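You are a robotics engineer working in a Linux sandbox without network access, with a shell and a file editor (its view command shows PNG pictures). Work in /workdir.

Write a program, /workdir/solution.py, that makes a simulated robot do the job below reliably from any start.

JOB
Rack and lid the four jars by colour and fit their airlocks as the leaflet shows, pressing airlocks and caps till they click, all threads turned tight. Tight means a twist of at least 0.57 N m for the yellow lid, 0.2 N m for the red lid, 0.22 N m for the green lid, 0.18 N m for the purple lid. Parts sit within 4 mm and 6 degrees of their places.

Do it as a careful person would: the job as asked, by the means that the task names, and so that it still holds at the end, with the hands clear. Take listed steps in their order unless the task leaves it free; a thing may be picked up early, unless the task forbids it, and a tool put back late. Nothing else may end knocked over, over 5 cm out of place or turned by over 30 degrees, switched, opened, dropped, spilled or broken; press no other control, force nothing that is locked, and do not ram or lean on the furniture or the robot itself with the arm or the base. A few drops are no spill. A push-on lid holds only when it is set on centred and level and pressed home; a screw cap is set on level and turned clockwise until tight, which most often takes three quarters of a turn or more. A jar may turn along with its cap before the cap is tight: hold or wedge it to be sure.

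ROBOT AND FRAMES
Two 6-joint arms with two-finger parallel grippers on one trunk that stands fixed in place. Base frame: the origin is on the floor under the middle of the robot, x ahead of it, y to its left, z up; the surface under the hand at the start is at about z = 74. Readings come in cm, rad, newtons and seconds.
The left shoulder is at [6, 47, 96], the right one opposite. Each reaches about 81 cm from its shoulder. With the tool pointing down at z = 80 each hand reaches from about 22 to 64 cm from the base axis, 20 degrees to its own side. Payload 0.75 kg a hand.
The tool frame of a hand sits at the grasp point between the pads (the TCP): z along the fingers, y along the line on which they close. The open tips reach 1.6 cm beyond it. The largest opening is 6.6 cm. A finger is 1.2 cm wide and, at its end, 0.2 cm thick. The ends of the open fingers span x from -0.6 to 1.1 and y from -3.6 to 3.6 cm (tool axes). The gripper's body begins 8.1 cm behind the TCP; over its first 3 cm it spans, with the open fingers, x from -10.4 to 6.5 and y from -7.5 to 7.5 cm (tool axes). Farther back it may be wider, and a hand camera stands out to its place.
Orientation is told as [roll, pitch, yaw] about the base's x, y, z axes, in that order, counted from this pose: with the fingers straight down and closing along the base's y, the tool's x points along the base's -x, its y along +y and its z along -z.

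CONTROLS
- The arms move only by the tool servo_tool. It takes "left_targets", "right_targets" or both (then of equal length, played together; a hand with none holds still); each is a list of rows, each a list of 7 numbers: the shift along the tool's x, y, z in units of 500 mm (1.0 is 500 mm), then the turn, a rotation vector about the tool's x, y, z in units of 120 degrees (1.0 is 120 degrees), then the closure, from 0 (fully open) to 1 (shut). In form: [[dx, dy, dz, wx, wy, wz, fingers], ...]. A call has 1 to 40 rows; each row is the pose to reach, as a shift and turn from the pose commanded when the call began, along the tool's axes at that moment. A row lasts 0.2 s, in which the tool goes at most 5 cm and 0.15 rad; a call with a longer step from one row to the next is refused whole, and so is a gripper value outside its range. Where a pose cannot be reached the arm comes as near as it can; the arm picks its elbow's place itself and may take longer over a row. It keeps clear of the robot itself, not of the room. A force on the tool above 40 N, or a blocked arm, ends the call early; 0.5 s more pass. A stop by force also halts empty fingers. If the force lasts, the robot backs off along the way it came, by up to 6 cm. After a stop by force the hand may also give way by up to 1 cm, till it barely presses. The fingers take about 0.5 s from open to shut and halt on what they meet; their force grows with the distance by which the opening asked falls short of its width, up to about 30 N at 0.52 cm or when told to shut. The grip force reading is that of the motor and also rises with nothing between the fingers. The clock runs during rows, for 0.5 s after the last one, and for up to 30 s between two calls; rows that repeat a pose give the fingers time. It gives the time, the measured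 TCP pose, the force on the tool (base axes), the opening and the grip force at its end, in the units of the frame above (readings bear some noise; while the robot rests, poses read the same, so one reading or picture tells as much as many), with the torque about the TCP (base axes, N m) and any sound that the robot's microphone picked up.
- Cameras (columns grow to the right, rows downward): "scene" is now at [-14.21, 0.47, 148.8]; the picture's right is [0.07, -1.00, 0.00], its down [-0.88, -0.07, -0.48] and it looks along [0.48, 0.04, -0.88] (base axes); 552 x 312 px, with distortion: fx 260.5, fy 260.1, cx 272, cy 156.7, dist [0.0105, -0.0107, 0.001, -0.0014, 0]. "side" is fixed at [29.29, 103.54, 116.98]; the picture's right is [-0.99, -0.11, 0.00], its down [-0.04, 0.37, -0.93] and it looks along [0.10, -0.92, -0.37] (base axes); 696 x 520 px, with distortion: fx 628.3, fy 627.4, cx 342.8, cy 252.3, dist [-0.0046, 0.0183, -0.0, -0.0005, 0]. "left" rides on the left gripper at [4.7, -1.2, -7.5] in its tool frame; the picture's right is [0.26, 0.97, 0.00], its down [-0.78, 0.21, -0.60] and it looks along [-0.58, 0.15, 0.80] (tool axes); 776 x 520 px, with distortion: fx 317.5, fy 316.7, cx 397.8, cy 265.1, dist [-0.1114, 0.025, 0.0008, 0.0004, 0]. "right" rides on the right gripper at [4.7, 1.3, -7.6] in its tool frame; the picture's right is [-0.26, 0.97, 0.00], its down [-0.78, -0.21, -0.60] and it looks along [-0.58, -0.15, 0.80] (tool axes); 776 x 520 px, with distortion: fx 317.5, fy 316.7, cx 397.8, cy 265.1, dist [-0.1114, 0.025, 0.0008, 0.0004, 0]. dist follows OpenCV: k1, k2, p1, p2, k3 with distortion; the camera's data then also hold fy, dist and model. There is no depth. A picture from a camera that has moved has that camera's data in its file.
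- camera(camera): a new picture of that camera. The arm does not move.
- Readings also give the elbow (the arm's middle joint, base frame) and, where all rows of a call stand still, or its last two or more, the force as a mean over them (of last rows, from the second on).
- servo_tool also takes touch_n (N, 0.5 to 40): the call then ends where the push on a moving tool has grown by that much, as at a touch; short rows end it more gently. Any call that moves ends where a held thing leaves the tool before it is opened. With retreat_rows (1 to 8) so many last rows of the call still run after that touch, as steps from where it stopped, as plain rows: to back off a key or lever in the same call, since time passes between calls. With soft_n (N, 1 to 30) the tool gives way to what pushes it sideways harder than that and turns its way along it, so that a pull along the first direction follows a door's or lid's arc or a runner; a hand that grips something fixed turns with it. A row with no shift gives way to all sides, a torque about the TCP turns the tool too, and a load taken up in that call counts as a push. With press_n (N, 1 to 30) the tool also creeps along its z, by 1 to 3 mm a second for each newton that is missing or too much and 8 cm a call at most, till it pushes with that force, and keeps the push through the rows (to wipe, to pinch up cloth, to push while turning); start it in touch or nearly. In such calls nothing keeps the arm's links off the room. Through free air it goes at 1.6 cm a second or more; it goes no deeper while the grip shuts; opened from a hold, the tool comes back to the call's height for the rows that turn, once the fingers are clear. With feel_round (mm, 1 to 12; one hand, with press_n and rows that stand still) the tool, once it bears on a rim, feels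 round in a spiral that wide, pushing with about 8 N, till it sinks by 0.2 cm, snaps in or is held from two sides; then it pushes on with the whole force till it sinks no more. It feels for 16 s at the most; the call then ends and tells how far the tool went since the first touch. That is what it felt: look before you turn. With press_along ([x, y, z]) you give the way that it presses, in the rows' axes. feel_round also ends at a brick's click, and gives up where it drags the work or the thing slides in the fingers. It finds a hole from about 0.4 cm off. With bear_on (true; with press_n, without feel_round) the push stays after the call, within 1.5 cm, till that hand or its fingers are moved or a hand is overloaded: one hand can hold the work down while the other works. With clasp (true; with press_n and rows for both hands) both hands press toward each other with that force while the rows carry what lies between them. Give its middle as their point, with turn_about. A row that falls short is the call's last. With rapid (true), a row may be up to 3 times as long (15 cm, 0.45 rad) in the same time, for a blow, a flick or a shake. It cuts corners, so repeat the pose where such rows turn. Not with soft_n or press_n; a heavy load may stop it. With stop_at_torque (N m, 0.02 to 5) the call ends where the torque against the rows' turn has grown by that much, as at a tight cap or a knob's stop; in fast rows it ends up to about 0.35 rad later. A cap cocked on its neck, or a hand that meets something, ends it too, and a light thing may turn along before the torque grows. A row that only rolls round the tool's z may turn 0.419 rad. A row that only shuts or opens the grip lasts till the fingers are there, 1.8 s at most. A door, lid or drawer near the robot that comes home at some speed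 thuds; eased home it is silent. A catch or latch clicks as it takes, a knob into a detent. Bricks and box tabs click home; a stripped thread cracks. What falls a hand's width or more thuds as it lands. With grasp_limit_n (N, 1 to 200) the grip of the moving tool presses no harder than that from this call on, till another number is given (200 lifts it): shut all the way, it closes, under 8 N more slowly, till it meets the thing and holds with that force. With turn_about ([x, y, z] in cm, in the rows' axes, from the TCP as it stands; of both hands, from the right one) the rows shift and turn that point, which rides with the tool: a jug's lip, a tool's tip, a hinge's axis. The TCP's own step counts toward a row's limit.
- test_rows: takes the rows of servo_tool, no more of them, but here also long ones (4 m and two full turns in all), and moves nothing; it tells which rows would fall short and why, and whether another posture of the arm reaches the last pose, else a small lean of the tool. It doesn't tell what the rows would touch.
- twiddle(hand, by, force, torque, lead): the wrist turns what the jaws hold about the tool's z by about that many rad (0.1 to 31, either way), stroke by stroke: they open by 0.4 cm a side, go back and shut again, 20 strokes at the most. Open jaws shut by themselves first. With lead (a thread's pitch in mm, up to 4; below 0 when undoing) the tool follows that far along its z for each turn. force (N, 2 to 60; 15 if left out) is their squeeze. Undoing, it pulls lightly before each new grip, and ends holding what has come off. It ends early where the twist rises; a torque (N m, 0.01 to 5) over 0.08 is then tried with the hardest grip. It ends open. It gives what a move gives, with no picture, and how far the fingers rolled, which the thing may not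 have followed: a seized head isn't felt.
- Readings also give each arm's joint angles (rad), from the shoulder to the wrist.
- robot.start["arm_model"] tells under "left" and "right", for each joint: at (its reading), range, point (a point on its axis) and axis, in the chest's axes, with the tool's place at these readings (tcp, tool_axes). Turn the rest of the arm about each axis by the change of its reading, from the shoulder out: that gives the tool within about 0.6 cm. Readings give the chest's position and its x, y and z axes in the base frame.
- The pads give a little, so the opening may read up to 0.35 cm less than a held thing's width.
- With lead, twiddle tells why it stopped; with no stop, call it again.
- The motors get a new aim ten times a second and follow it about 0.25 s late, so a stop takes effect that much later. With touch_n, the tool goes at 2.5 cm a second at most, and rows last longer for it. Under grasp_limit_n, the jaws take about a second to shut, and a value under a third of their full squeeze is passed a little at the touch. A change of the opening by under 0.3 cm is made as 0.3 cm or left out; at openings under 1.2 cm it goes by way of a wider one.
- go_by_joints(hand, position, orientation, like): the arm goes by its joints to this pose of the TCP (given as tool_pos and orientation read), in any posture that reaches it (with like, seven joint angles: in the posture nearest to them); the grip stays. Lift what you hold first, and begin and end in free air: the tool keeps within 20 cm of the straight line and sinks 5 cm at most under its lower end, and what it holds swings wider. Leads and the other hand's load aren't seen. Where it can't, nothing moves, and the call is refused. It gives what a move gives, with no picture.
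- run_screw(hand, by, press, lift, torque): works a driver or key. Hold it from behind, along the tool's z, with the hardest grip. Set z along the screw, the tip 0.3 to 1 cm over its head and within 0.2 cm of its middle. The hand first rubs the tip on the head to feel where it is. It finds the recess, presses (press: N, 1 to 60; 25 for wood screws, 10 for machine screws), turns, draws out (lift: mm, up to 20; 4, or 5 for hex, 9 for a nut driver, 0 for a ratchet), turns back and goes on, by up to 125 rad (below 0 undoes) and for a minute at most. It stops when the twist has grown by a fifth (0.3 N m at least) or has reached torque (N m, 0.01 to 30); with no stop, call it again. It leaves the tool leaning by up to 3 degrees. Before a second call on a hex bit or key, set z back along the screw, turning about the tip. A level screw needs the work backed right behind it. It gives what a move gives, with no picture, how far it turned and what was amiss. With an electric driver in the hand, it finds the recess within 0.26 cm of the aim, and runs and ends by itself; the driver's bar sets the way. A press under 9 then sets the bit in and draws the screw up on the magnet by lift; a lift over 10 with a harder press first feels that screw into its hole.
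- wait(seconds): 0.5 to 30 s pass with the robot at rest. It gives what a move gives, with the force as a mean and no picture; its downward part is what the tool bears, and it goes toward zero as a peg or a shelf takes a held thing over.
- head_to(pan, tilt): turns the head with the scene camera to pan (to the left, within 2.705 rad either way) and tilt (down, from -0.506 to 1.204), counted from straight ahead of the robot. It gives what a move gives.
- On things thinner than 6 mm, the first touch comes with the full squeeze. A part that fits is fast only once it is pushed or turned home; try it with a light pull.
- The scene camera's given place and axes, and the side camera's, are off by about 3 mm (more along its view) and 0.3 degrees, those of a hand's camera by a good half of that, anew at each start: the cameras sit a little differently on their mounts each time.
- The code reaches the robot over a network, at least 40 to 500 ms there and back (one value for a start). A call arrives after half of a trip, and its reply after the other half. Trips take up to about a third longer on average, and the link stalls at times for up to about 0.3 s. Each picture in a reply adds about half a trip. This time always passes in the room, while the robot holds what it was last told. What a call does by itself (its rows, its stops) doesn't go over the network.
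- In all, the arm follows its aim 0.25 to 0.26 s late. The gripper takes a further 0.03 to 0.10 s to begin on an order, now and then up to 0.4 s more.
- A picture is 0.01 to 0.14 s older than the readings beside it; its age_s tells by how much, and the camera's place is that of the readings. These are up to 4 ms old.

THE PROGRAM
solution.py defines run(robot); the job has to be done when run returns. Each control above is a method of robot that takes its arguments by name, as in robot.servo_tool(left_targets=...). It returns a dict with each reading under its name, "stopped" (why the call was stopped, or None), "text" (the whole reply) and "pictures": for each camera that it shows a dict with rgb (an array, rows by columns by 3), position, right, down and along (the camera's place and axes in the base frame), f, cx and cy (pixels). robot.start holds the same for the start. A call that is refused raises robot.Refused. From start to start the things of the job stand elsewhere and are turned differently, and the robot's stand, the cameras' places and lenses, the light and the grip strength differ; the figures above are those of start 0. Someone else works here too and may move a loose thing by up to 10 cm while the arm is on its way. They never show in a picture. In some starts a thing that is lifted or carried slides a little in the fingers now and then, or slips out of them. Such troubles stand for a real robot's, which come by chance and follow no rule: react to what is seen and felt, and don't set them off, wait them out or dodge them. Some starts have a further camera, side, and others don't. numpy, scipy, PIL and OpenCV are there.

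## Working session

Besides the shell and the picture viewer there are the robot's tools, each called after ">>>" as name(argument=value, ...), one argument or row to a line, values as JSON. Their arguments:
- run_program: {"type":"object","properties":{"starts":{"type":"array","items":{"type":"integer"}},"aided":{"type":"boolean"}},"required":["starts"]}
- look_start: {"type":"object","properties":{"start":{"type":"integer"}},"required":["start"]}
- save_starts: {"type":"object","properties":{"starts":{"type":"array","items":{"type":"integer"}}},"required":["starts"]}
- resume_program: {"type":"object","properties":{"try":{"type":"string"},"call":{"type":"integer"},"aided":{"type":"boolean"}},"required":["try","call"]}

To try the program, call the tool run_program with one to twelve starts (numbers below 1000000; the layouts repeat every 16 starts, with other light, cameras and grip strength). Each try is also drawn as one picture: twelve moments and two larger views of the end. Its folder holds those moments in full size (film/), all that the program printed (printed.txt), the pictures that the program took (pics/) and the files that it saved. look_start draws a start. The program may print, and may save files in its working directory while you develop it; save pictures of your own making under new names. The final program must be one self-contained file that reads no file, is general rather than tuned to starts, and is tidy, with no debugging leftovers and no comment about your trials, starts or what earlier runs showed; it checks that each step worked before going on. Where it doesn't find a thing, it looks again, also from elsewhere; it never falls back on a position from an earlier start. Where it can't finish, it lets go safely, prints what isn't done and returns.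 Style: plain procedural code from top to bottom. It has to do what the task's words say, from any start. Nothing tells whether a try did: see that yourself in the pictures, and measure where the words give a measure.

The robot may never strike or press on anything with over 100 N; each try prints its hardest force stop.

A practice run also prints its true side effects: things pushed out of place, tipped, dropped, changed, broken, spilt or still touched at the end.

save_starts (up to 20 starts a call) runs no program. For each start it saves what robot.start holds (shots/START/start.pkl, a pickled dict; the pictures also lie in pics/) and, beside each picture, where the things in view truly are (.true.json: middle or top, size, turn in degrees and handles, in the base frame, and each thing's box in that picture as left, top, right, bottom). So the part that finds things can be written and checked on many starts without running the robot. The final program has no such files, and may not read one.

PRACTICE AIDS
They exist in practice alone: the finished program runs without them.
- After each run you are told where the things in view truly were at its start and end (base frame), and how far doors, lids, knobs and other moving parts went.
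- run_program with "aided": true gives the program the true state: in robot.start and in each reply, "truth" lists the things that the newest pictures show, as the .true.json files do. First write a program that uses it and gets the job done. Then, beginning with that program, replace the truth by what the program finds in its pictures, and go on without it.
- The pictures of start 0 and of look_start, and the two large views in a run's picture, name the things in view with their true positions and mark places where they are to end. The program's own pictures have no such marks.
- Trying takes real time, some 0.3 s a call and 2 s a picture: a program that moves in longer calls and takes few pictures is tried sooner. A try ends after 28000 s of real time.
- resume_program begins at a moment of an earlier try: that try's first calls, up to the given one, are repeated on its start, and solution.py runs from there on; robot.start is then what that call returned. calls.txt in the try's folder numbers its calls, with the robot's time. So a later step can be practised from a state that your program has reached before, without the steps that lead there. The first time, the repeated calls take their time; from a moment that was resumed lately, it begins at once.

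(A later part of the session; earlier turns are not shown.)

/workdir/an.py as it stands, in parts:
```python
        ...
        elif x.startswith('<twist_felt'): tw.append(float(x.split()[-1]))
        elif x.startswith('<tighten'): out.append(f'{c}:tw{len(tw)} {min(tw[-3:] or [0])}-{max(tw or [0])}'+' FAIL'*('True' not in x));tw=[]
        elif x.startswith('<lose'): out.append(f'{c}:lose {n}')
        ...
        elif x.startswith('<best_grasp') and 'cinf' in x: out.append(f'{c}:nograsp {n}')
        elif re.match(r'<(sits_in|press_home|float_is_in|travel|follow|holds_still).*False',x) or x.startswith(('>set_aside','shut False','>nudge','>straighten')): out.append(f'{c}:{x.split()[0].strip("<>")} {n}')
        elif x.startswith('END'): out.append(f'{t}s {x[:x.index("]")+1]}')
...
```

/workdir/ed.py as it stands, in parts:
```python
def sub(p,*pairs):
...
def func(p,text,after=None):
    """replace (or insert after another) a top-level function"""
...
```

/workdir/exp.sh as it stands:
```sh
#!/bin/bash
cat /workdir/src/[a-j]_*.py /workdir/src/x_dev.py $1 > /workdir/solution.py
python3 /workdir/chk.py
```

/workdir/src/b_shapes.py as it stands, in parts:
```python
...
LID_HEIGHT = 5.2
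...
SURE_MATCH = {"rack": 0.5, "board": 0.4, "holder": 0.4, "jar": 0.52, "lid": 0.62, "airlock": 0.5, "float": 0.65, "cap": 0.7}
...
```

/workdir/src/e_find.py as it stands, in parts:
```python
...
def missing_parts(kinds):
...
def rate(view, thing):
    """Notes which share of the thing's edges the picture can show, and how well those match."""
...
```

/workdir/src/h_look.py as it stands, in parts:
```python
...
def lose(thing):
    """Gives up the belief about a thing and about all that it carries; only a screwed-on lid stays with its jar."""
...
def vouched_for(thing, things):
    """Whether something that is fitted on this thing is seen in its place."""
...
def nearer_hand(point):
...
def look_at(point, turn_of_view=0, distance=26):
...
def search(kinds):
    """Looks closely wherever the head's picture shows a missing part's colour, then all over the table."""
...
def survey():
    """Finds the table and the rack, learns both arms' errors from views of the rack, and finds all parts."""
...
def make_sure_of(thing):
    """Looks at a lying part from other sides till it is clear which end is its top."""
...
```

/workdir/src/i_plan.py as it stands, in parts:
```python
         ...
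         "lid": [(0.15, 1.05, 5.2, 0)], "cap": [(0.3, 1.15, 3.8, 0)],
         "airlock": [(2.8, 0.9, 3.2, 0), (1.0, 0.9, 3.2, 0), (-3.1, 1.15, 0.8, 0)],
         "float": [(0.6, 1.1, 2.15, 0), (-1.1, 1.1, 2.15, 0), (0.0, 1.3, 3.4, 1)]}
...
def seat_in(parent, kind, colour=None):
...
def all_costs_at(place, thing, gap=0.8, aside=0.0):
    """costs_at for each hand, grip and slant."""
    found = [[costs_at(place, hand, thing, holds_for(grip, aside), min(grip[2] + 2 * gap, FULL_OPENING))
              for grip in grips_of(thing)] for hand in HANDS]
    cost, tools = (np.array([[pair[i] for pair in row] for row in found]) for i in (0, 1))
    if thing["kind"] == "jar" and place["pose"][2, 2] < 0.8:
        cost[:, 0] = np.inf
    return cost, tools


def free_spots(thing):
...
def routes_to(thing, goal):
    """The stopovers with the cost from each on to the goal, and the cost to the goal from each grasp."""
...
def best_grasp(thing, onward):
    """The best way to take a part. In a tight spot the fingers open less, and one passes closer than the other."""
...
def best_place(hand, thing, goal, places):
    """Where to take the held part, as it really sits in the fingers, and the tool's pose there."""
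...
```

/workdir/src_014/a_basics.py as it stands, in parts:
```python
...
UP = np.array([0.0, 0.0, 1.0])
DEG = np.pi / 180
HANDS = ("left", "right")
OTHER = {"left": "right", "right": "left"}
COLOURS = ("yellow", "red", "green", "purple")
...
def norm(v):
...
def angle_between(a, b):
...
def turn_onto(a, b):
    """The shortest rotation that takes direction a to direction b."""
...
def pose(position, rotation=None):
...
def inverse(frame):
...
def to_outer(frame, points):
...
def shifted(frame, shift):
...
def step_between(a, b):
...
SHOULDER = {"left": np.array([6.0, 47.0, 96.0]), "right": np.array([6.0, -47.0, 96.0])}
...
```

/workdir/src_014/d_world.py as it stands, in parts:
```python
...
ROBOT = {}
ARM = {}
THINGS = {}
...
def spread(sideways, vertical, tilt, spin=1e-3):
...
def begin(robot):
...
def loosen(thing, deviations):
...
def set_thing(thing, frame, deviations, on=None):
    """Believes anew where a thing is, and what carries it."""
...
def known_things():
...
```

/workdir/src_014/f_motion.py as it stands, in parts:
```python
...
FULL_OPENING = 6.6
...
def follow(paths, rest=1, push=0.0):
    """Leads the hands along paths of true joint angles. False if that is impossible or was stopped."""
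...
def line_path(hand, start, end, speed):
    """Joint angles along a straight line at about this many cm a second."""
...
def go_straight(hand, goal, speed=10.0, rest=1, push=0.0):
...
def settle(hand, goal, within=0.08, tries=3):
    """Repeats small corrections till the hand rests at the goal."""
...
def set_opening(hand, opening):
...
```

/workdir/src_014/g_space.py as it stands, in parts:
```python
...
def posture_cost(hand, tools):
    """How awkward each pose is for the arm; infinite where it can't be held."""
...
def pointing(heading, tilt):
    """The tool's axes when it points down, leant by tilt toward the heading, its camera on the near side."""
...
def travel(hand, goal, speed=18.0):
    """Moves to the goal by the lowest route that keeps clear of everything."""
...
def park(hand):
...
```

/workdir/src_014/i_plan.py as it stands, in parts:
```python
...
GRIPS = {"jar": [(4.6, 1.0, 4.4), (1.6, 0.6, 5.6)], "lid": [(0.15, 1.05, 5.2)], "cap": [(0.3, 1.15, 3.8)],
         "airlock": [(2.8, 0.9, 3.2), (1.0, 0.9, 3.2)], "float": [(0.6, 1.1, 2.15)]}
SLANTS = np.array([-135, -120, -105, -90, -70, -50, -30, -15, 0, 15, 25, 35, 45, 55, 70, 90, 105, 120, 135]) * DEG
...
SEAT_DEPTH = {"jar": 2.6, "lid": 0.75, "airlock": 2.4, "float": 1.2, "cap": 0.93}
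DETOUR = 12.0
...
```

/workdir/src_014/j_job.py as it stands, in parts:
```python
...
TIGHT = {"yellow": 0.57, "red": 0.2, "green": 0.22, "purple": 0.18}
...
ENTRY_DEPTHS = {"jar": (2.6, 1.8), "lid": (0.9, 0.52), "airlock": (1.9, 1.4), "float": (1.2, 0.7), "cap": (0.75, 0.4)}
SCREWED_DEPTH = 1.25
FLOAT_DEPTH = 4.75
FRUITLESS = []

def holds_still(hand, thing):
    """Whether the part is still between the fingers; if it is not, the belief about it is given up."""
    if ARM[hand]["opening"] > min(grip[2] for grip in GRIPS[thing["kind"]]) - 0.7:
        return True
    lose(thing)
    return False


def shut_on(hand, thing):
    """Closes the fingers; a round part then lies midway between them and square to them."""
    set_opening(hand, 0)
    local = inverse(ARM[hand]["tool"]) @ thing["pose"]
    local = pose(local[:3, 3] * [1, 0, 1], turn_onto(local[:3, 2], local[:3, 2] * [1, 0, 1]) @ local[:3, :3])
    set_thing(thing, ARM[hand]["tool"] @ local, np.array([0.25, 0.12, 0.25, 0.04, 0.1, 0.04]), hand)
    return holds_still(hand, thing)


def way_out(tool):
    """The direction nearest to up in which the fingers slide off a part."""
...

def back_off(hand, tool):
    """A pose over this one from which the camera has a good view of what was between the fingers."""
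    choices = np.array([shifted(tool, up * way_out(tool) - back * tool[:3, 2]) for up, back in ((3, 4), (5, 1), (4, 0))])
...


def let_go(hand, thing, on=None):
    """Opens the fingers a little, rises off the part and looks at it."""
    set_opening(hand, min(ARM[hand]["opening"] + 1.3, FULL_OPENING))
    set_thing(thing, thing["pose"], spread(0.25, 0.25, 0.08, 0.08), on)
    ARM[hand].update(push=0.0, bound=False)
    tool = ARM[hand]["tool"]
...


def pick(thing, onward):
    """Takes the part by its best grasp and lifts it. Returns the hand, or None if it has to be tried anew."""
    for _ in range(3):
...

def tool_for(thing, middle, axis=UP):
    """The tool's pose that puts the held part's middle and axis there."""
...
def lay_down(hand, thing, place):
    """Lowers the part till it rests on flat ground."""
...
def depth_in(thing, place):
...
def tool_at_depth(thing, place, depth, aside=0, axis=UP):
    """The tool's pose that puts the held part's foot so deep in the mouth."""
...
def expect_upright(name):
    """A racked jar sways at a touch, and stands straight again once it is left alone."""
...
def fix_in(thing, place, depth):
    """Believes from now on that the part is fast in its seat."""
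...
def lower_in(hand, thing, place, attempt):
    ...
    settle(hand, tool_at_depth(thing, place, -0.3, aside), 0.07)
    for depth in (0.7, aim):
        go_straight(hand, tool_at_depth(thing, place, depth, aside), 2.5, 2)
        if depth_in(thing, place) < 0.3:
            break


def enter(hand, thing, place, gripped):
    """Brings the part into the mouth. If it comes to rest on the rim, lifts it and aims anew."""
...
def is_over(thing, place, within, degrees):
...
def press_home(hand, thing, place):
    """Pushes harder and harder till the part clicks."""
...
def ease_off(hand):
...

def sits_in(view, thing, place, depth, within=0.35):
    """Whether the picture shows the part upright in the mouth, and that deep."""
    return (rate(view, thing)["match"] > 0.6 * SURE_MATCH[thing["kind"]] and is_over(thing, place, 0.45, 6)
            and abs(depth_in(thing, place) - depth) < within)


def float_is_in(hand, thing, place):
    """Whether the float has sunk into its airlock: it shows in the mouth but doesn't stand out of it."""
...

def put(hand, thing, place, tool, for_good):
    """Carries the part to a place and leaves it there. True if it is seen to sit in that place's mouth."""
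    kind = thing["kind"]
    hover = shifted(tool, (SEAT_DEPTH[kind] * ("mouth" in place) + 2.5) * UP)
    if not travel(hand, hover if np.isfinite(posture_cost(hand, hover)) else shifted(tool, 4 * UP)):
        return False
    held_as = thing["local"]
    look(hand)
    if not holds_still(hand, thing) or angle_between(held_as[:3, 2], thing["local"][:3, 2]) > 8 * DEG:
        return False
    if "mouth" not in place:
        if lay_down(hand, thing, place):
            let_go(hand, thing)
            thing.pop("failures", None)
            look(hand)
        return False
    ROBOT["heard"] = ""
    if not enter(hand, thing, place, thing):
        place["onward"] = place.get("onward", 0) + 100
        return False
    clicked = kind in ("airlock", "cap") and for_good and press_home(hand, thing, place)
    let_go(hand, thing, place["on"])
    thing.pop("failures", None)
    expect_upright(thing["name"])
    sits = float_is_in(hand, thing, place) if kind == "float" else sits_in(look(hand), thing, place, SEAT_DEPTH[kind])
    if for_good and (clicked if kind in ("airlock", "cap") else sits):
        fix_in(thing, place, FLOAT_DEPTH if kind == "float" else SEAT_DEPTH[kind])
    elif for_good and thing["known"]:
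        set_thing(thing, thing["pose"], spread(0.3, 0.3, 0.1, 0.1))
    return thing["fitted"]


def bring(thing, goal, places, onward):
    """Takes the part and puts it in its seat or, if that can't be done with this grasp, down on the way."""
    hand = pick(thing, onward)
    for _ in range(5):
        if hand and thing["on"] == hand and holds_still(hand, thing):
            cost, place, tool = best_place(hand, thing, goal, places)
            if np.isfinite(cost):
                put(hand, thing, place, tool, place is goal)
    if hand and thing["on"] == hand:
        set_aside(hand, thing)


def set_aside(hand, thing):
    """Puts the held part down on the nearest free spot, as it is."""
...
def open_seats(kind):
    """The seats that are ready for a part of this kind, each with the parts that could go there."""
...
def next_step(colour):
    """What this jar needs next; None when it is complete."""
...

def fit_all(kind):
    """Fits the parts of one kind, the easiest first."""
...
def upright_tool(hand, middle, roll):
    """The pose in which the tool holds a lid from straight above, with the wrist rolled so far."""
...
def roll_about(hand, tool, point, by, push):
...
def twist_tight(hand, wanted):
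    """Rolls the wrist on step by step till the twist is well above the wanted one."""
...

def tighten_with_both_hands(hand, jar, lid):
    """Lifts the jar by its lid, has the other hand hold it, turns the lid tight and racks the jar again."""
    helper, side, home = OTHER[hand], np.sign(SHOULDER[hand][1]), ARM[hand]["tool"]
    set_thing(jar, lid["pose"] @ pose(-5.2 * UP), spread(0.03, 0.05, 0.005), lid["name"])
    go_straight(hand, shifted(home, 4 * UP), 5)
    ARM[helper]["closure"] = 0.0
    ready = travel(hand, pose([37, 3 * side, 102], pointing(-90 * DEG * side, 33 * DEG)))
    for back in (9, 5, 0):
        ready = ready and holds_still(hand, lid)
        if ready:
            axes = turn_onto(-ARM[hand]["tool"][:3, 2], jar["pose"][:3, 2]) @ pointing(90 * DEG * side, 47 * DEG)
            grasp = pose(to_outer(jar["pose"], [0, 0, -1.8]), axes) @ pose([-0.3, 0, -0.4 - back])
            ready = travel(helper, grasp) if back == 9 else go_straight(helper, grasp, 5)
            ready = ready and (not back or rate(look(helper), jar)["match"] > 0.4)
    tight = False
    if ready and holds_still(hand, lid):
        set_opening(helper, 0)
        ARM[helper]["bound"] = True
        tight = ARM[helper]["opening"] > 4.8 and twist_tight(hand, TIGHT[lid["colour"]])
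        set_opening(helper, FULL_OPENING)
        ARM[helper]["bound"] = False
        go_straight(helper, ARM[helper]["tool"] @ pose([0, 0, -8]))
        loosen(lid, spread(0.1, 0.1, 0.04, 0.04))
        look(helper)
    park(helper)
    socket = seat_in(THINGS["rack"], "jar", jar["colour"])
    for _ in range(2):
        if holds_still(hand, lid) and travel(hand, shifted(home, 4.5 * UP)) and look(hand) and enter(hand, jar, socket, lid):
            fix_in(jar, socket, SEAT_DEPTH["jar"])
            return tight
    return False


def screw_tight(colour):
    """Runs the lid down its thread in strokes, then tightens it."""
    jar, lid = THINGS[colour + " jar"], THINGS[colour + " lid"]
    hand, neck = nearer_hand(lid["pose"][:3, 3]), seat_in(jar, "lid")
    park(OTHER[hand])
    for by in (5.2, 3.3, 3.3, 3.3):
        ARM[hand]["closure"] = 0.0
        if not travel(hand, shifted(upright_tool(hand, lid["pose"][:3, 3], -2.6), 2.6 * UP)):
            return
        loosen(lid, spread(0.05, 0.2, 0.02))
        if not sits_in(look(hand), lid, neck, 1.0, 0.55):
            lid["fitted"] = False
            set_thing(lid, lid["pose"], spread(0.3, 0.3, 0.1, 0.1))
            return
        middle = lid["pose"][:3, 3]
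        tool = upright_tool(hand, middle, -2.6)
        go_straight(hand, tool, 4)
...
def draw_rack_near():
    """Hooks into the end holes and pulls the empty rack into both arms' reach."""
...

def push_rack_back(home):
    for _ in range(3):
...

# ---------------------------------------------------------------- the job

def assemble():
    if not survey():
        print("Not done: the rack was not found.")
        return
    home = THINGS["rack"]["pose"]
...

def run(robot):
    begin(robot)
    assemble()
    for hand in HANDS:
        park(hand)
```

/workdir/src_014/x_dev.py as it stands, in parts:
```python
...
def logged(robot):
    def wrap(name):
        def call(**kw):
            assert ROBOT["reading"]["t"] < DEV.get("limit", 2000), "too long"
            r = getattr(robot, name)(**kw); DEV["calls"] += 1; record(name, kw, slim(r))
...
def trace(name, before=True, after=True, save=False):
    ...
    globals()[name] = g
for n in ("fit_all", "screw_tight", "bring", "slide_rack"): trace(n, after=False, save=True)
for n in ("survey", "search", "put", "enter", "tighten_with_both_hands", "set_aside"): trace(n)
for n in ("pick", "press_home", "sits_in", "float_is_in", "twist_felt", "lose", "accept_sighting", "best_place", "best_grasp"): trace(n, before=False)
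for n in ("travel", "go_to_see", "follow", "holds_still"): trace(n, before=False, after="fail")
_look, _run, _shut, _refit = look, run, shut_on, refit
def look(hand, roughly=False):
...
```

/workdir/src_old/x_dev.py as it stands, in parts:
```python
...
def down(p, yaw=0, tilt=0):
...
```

```bash
cd /workdir && python3 - <<'E'
from ed import *
sub('i','''        cost[:, 0] = np.inf
''','''        cost[:, 0] = np.inf
    if thing["kind"] == "airlock":
        cost[:, 2, abs(SLANTS) < 65 * DEG] = np.inf
''','(-3.1, 1.15, 0.8, 0)','(-3.3, 1.15, 0.8, 0)')
func('j','''def holds_still(hand, thing):
    """Whether the part is still between the fingers; if it is not, the belief about it is given up."""
    if thing["on"] == hand and ARM[hand]["opening"] < 0.2:
        lose(thing)
    return thing["on"] == hand
''')
func('j','''def shut_on(hand, thing, width):
    """Closes the fingers; a round part then lies midway between them and square to them."""
    set_opening(hand, 0)
    if not -0.6 < ARM[hand]["opening"] - width < 0.4:
        return False
    local = inverse(ARM[hand]["tool"]) @ thing["pose"]
    square = [0, 1, 0] if abs(local[1, 2]) > 0.7 else [1, 0, 1]
    local = pose(local[:3, 3] * [1, 0, 1], turn_onto(local[:3, 2], local[:3, 2] * square) @ local[:3, :3])
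    set_thing(thing, ARM[hand]["tool"] @ local, np.array([0.25, 0.12, 0.25, 0.04, 0.1, 0.04]), hand)
    return True
''')
func('j','''def has_stayed(thing, frame, within):
    return thing["known"] and norm(step_between(frame, thing["pose"]) * [1, 1, 1, 4, 4, 4]) < within


def reach_round(hand, thing, grasp):
    """Brings the open fingers down round the part, looking on the way. False if it moved or they were held up."""
    planned, narrow = thing["pose"], grasp["opening"] < grasp["width"] + 1.05 < 6
    ARM[hand]["closure"] = 1 - grasp["opening"] / FULL_OPENING
    target = planned @ grasp["hold"]
    out = way_out(target)
    for rise in (2.8, 1.5) if narrow else (2.8,):
        go_straight(hand, shifted(target, rise * out), 8)
        look(hand)
        if not has_stayed(thing, planned, 1.5):
            return False
        target = thing["pose"] @ grasp["hold"]
        settle(hand, shifted(target, (rise - 0.3) * out), *((0.08, 3) if rise < 2 else (0.2, 1)))
    go_straight(hand, target, 4)
    if (ARM[hand]["tool"] - target)[:3, 3] @ out < 0.7:
        settle(hand, target, 0.15, 1)
    return (ARM[hand]["tool"] - target)[:3, 3] @ out < 0.35


def pick(thing, onward):
    """Takes the part by its best grasp and lifts it. Returns the hand, or None if it has to be tried anew."""
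    for _ in range(3):
        grasp = best_grasp(thing, onward)
        hand, planned = grasp["hand"], thing["pose"]
        if not np.isfinite(grasp["cost"]):
            return None
        ARM[hand]["closure"] = 0.0
        ready = park(OTHER[hand]) and travel(hand, back_off(hand, planned @ grasp["hold"])) and look(hand)
        if not (ready and thing["known"]) or has_stayed(thing, planned, 0.6):
            break
    thing.setdefault("failures", np.zeros(onward.shape))[grasp["index"]] += 4
    if not (ready and has_stayed(thing, planned, 1.5)):
        return None
    if reach_round(hand, thing, grasp) and shut_on(hand, thing, grasp["width"]):
        tool, axis = ARM[hand]["tool"], thing["pose"][:3, 2]
        up = axis if thing["kind"] == "jar" and axis[2] > 0.8 else UP
        go_straight(hand, shifted(tool, (4 if np.isfinite(posture_cost(hand, shifted(tool, 4 * up))) else 3) * up), 6)
    else:
        set_opening(hand, grasp["opening"])
        withdraw(hand)
    held = holds_still(hand, thing)
    look(hand)
    return hand if held else None
'''.replace('def has_stayed','def has_stayed',1),after='let_go')
s=open('src/j_job.py').read();i=s.rindex('def pick');j=s.index('def tool_for');open('src/j_job.py','w').write(s[:i]+s[j:])
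func('j','''def let_go(hand, thing, on=None):
    set_opening(hand, min(ARM[hand]["opening"] + 1.3, FULL_OPENING))
    set_thing(thing, thing["pose"], spread(0.25, 0.25, 0.08, 0.08), on)
    withdraw(hand)
''')
func('j','''def withdraw(hand):
    """Takes the opened fingers up and off a part."""
    ARM[hand].update(push=0.0, bound=False)
    tool = ARM[hand]["tool"]
    above = shifted(tool, 2.5 * way_out(tool))
    follow({hand: np.r_[line_path(hand, tool, above, 5), line_path(hand, above, back_off(hand, tool), 10)]})
''',after='back_off')
sub('j','''    for depth in (0.7, aim):
        go_straight(hand, tool_at_depth(thing, place, depth, aside), 2.5, 2)
        if depth_in(thing, place) < 0.3:
            break''','''    for depth in (max(0.7, 0.42 * aim), aim):
        went = go_straight(hand, tool_at_depth(thing, place, depth, aside), 2.5, 2)
        if not went or depth_in(thing, place) < depth - 0.35:
            break''','def enter(hand, thing, place, gripped):','def enter(hand, thing, place):','gripped','thing')
func('j','''def sits_in(view, thing, place, depth, within=0.35):
    """Whether the picture shows the part upright in the mouth, and that deep."""
    seen = rate(view, thing)["match"] > 0.6 * SURE_MATCH[thing["kind"]] or vouched_for(thing, known_things())
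    return seen and is_over(thing, place, 0.45, 6) and abs(depth_in(thing, place) - depth) < within
''')
func('j','''def put(hand, thing, place, tool, for_good):
    """Carries the part to a place and leaves it there; in its seat it counts as fitted once that is seen or heard."""
    kind, held_as = thing["kind"], thing["local"]
    hover = shifted(tool, (SEAT_DEPTH[kind] * ("mouth" in place) + 2.5) * UP)
    if not travel(hand, hover if np.isfinite(posture_cost(hand, hover)) else shifted(tool, 4 * UP)):
        place["onward"] = place.get("onward", 0) + 10
        return
    look(hand)
    if not holds_still(hand, thing) or angle_between(held_as[:3, 2], thing["local"][:3, 2]) > 8 * DEG:
        return
    if "mouth" not in place:
        if lay_down(hand, thing, place):
            let_go(hand, thing)
            look(hand)
        return
    ROBOT["heard"] = ""
    entered = enter(hand, thing, place)
    if not holds_still(hand, thing):
        set_thing(thing, place["pose"], spread(0.3, 0.3, 0.1))
    elif not entered:
        place["onward"] = place.get("onward", 0) + 100
        return
    clicked = entered and kind in ("airlock", "cap") and for_good and press_home(hand, thing, place)
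    let_go(hand, thing, place["on"])
    expect_upright(place["on"])
    sits = float_is_in(hand, thing, place) if kind == "float" else sits_in(look(hand), thing, place, SEAT_DEPTH[kind])
    if for_good and (clicked if kind in ("airlock", "cap") else sits):
        fix_in(thing, place, FLOAT_DEPTH if kind == "float" else SEAT_DEPTH[kind])
    elif thing["known"] and (for_good or not entered):
        set_thing(thing, thing["pose"], spread(0.3, 0.3, 0.1, 0.1))


def deliver(hand, thing, goal, places):
    """Puts the held part in its seat or, if that can't be done with this grasp, down on the way."""
    thing.pop("failures", None)
    for _ in range(5):
        if holds_still(hand, thing):
            cost, place, tool = best_place(hand, thing, goal, places)
            if np.isfinite(cost):
                put(hand, thing, place, tool, place is goal)
    if holds_still(hand, thing):
        set_aside(hand, thing)
''')
func('j','''def bring(thing, goal, places, onward):
    """Takes the part to its seat, unless a closer look shows it there already."""
    kind = thing["kind"]
    if kind in ("jar", "lid") and is_over(thing, goal, 1.0, 12):
        view = look_at(thing["pose"][:3, 3], 1, 20)
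        if view and thing["known"] and sits_in(view, thing, goal, SEAT_DEPTH[kind] + 0.2, 0.5):
            fix_in(thing, goal, SEAT_DEPTH[kind])
    hand = thing["known"] and not thing["fitted"] and pick(thing, onward)
    if hand:
        deliver(hand, thing, goal, places)
''')
func('j','''def tighten_with_both_hands(hand, jar, lid):
    """Lifts the jar by its lid, has the other hand hold it, turns the lid tight and sees that it is right down."""
    helper, side = OTHER[hand], np.sign(SHOULDER[hand][1])
    ARM[helper]["closure"] = 0.0
    ready = (go_straight(hand, shifted(ARM[hand]["tool"], 4 * UP), 5)
             and travel(hand, pose([37, 3 * side, 102], pointing(-90 * DEG * side, 33 * DEG))) and look(hand))
    for back in (9, 5, 0):
        ready = ready and holds_still(hand, jar)
        if ready:
            axes = turn_onto(-ARM[hand]["tool"][:3, 2], jar["pose"][:3, 2]) @ pointing(90 * DEG * side, 47 * DEG)
            grasp = pose(to_outer(jar["pose"], [0, 0, -1.8]), axes) @ pose([-0.3, 0, -0.4 - back])
            ready = travel(helper, grasp) if back == 9 else go_straight(helper, grasp, 5)
            ready = ready and (not back or rate(look(helper), jar)["match"] > 0.4)
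    if ready and holds_still(hand, jar):
        set_opening(helper, 0)
        ARM[helper]["bound"] = ARM[hand]["bound"] = True
        tight = ARM[helper]["opening"] > 4.8 and twist_tight(hand, TIGHT[lid["colour"]])
        set_opening(helper, FULL_OPENING)
        ARM[helper]["bound"] = ARM[hand]["bound"] = False
        go_straight(helper, ARM[helper]["tool"] @ pose([0, 0, -8]))
        loosen(jar, spread(0.15, 0.1, 0.04, 0.04))
        loosen(lid, spread(0.02, 0.2, 0.02))
        look(helper)
        lid["tight"] = tight and abs(lid["local"][2, 3] - LID_HEIGHT) < 0.22 and lid["local"][2, 2] > np.cos(4 * DEG)
    park(helper)


def run_down(hand, lid, neck, by):
    """Takes hold of the lid from above and turns it so far down its thread. False if it doesn't sit right."""
    ARM[hand]["closure"] = 0.0
    if not (park(OTHER[hand]) and travel(hand, shifted(upright_tool(hand, lid["pose"][:3, 3], -2.6), 2.6 * UP))):
        return False
    loosen(lid, spread(0.05, 0.2, 0.02))
    if sits_in(look(hand), lid, neck, 1.0, 0.55):
        middle = lid["pose"][:3, 3]
        tool = upright_tool(hand, middle, -2.6)
        go_straight(hand, tool, 4)
        settle(hand, tool, 0.12, 2)
        if shut_on(hand, lid, GRIPS["lid"][0][2]):
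            ARM[hand]["bound"] = True
            go_straight(hand, tool, 2, 3, 8)
            roll_about(hand, tool, middle, by, 10)
            ease_off(hand)
            ARM[hand]["bound"] = False
            if ARM[hand]["opening"] > 4.5:
                return True
        set_opening(hand, FULL_OPENING)
        withdraw(hand)
    lid["fitted"] = False
    set_thing(lid, lid["pose"], spread(0.3, 0.3, 0.1, 0.1))
    return False
''')
func('j','''def screw_tight(colour):
    """Runs the lid down in two strokes, tightens it and racks the jar again."""
    jar, lid = THINGS[colour + " jar"], THINGS[colour + " lid"]
    hand, neck = nearer_hand(lid["pose"][:3, 3]), seat_in(jar, "lid")
    if not run_down(hand, lid, neck, 5.2):
        return
    let_go(hand, lid, jar["name"])
    fix_in(lid, neck, 1.1)
    if run_down(hand, lid, neck, 3.3):
        frame = lid["pose"]
        set_thing(jar, frame @ pose(-LID_HEIGHT * UP), np.array([0.3, 0.2, 0.15, 0.04, 0.06, 0.01]), hand)
        set_thing(lid, frame, spread(0.02, 0.04, 0.005), jar["name"])
        jar["fitted"] = False
        tighten_with_both_hands(hand, jar, lid)
        deliver(hand, jar, seat_in(THINGS["rack"], "jar", colour), [])
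''')
sub('j','SCREWED_DEPTH = 1.25\n','')
func('j','''def fit_everything():
    """Works through the leaflet's steps; after a mishap the earliest step that is open comes first again."""
    tries = dict.fromkeys(STEPS, 0)
    while True:
        step = next((step for step in STEPS if step in map(next_step, COLOURS) and tries[step] < STEPS[step]), None)
        if step is None:
            return
        tries[step] += 1
        if step == "turn":
            loose = [colour for colour in COLOURS if next_step(colour) == step]
            screw_tight(loose[tries[step] // 7 % len(loose)])
        else:
            fit_one(step)


def assemble():
    if survey():
        home = THINGS["rack"]["pose"]
        draw_rack_near()
        fit_everything()
        push_rack_back(home)
''',after='push_rack_back')
s=open('src/j_job.py').read()
s=s[:s.index('\n\n# ---------------------------------------------------------------- the job')]
s=s.replace('def fit_everything','''# ---------------------------------------------------------------- the job

STEPS = {"jar": 24, "lid": 20, "turn": 10, "airlock": 26, "float": 26, "cap": 22}


def fit_everything''')
s+='''

def run(robot):
    begin(robot)
    try:
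        assemble()
    except robot.Refused as refusal:
        print("Stopped by a refused call:", refusal)
    for thing in known_things():
        if thing["on"] in HANDS:
            set_aside(thing["on"], thing)
    for hand in HANDS:
        park(hand)
    for colour in COLOURS:
        if next_step(colour):
            print(f"Not done: the {colour} jar, from its step '{next_step(colour)}' on.")
'''
s=s.replace('def fit_all(kind)','def fit_one(kind)');open('src/j_job.py','w').write(s)
func('j','''def fit_one(kind):
    """Fits the part of this kind that is easiest to fit, or takes it a stage on its way."""
    if missing_parts([kind]) and FRUITLESS.count(kind) < 2 and not search([kind]):
        FRUITLESS.append(kind)
    options = []
    for rank, (goal, parts) in enumerate(open_seats(kind)):
        if parts and (not options or min(options)[0] > (DETOUR if kind in ("jar", "lid") else 99)):
            places, onward = routes_to(parts[0], goal)
            options += [(best_grasp(part, onward)["cost"] + 8 * rank, rank, part["name"], goal, places, onward)
                        for part in parts]
    if options:
        cost, _, name, goal, places, onward = min(options)
        thing = THINGS[name]
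        if not np.isfinite(cost):
            thing["looks"] = thing.get("looks", 0) + 1
            if thing["looks"] < 4:
                look_at(thing["pose"][:3, 3], thing["looks"], 20)
        make_sure_of(thing)
        if thing["known"]:
            bring(thing, goal, places, onward)
''')
sub('src/x_dev.py','("fit_all", "screw_tight", "bring", "slide_rack")','("fit_one", "screw_tight", "slide_rack")','for n in ("survey", "search", "put", "enter", "tighten_with_both_hands", "set_aside"): trace(n)',
'for n in ("survey", "search", "enter", "set_aside"): trace(n)\nfor n in ("bring", "put", "tighten_with_both_hands"): trace(n, after=False)',
'"twist_felt", ','"twist_felt", "twist_tight", ','"follow", "holds_still")','"follow", "reach_round", "run_down")',
'def shut_on(hand, thing):\n    r = _shut(hand, thing)','def shut_on(hand, thing, width):\n    r = _shut(hand, thing, width)')
sub('an.py',"x.startswith('<tighten')","x.startswith('<twist_tight')","follow|holds_still","follow|reach_round|run_down","min(tw[-3:] or [0])","min(tw[-2:] or [0])")
E
./exp.sh; cat ex/crack.py; cat chk.py | head -40
```

```text
unused: [] 2200 lines; long: [215, 978, 1403, 1551, 2088, 2103]
def experiment(robot):
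    if robot.start["left_tool_pos"][0] == 28.48: TIGHT["purple"] = 0.9
    _run(robot)
import ast,builtins,symtable,sys,glob,re
src=''.join(open(f).read() for f in sorted(glob.glob('/workdir/src/[a-j]_*.py')))
top=symtable.symtable(src,'s','exec');G={s.get_name() for s in top.get_symbols() if s.is_assigned() or s.is_imported() or s.is_namespace()};used=set()
def walk(t):
    for s in t.get_symbols():
        if s.is_global() and s.is_referenced():
            used.add(s.get_name())
            if s.get_name() not in G and not hasattr(builtins,s.get_name()): print('undefined',s.get_name(),'in',t.get_name())
    for c in t.get_children(): walk(c)
walk(top);print('unused:',sorted(n for n in G-used-{'run'} if len(re.findall(r'\b'+n+r'\b',src))<2),len(src.split('\n')),'lines; long:',[i for i,l in enumerate(src.split('\n')) if len(l)>125])
tree=ast.parse(src);F={n.name:n for n in tree.body if isinstance(n,ast.FunctionDef)}
for n in ast.walk(tree):
    if isinstance(n,ast.Call) and isinstance(n.func,ast.Name) and n.func.id in F and not any(isinstance(a,ast.Starred) for a in n.args):
        a=F[n.func.id].args;k=len(n.args)+len(n.keywords)
        if not a.kwarg and not len(a.args)-len(a.defaults)<=k<=len(a.args): print('args',n.func.id,n.lineno)
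```

```bash
cd /workdir && python3 - <<'E'
from ed import *
sub('h','''    for hand in HANDS:
        park(hand)
    take_reading''','''    for hand in HANDS:
        park(hand)
        ARM[hand]["closure"] = 0.0
    take_reading''')
sub('src/x_dev.py','"limit", 2000','"limit", 2600')
E
./exp.sh; timeout 500 python3 t23.py 3 6 11 14 15 2>&1 | tail -12 | cut -c1-250
```

```text
unused: [] 2201 lines; long: [215, 978, 1404, 1552, 2089, 2104]
3 20 [([38.8, -33.6, 75.6], 0), ([38.8, -22.0, 75.6], 0), ([30.5, -25.2, 75.3], 24), ([33.5, -42.8, 75.5], 29)] ['yellow lid', 'purple lid', 'green jar']
6 22 [([39.5, -27.5, 75.6], 0), ([32.2, -29.9, 75.6], 0), ([46.5, -35.1, 75.6], 0), ([35.0, -47.7, 75.6], 0)] ['yellow lid']
11 21 [([33.9, -16.7, 75.6], 0), ([29.4, -22.5, 75.6], 1), ([33.9, -28.3, 75.6], 1), ([31.5, -37.5, 75.5], 30)] ['green jar', 'airlock 3']
14 20 [([39.7, -27.5, 75.7], 1), ([37.9, -33.2, 75.6], 0), ([39.7, -39.0, 75.6], 0)] ['yellow lid', 'purple lid', 'cap 3']
15 23 [([41.6, -14.7, 75.6], 0), ([35.0, -22.3, 75.6], 0), ([39.5, -28.1, 75.6], 0), ([34.9, -33.8, 75.8], 0)] []
```

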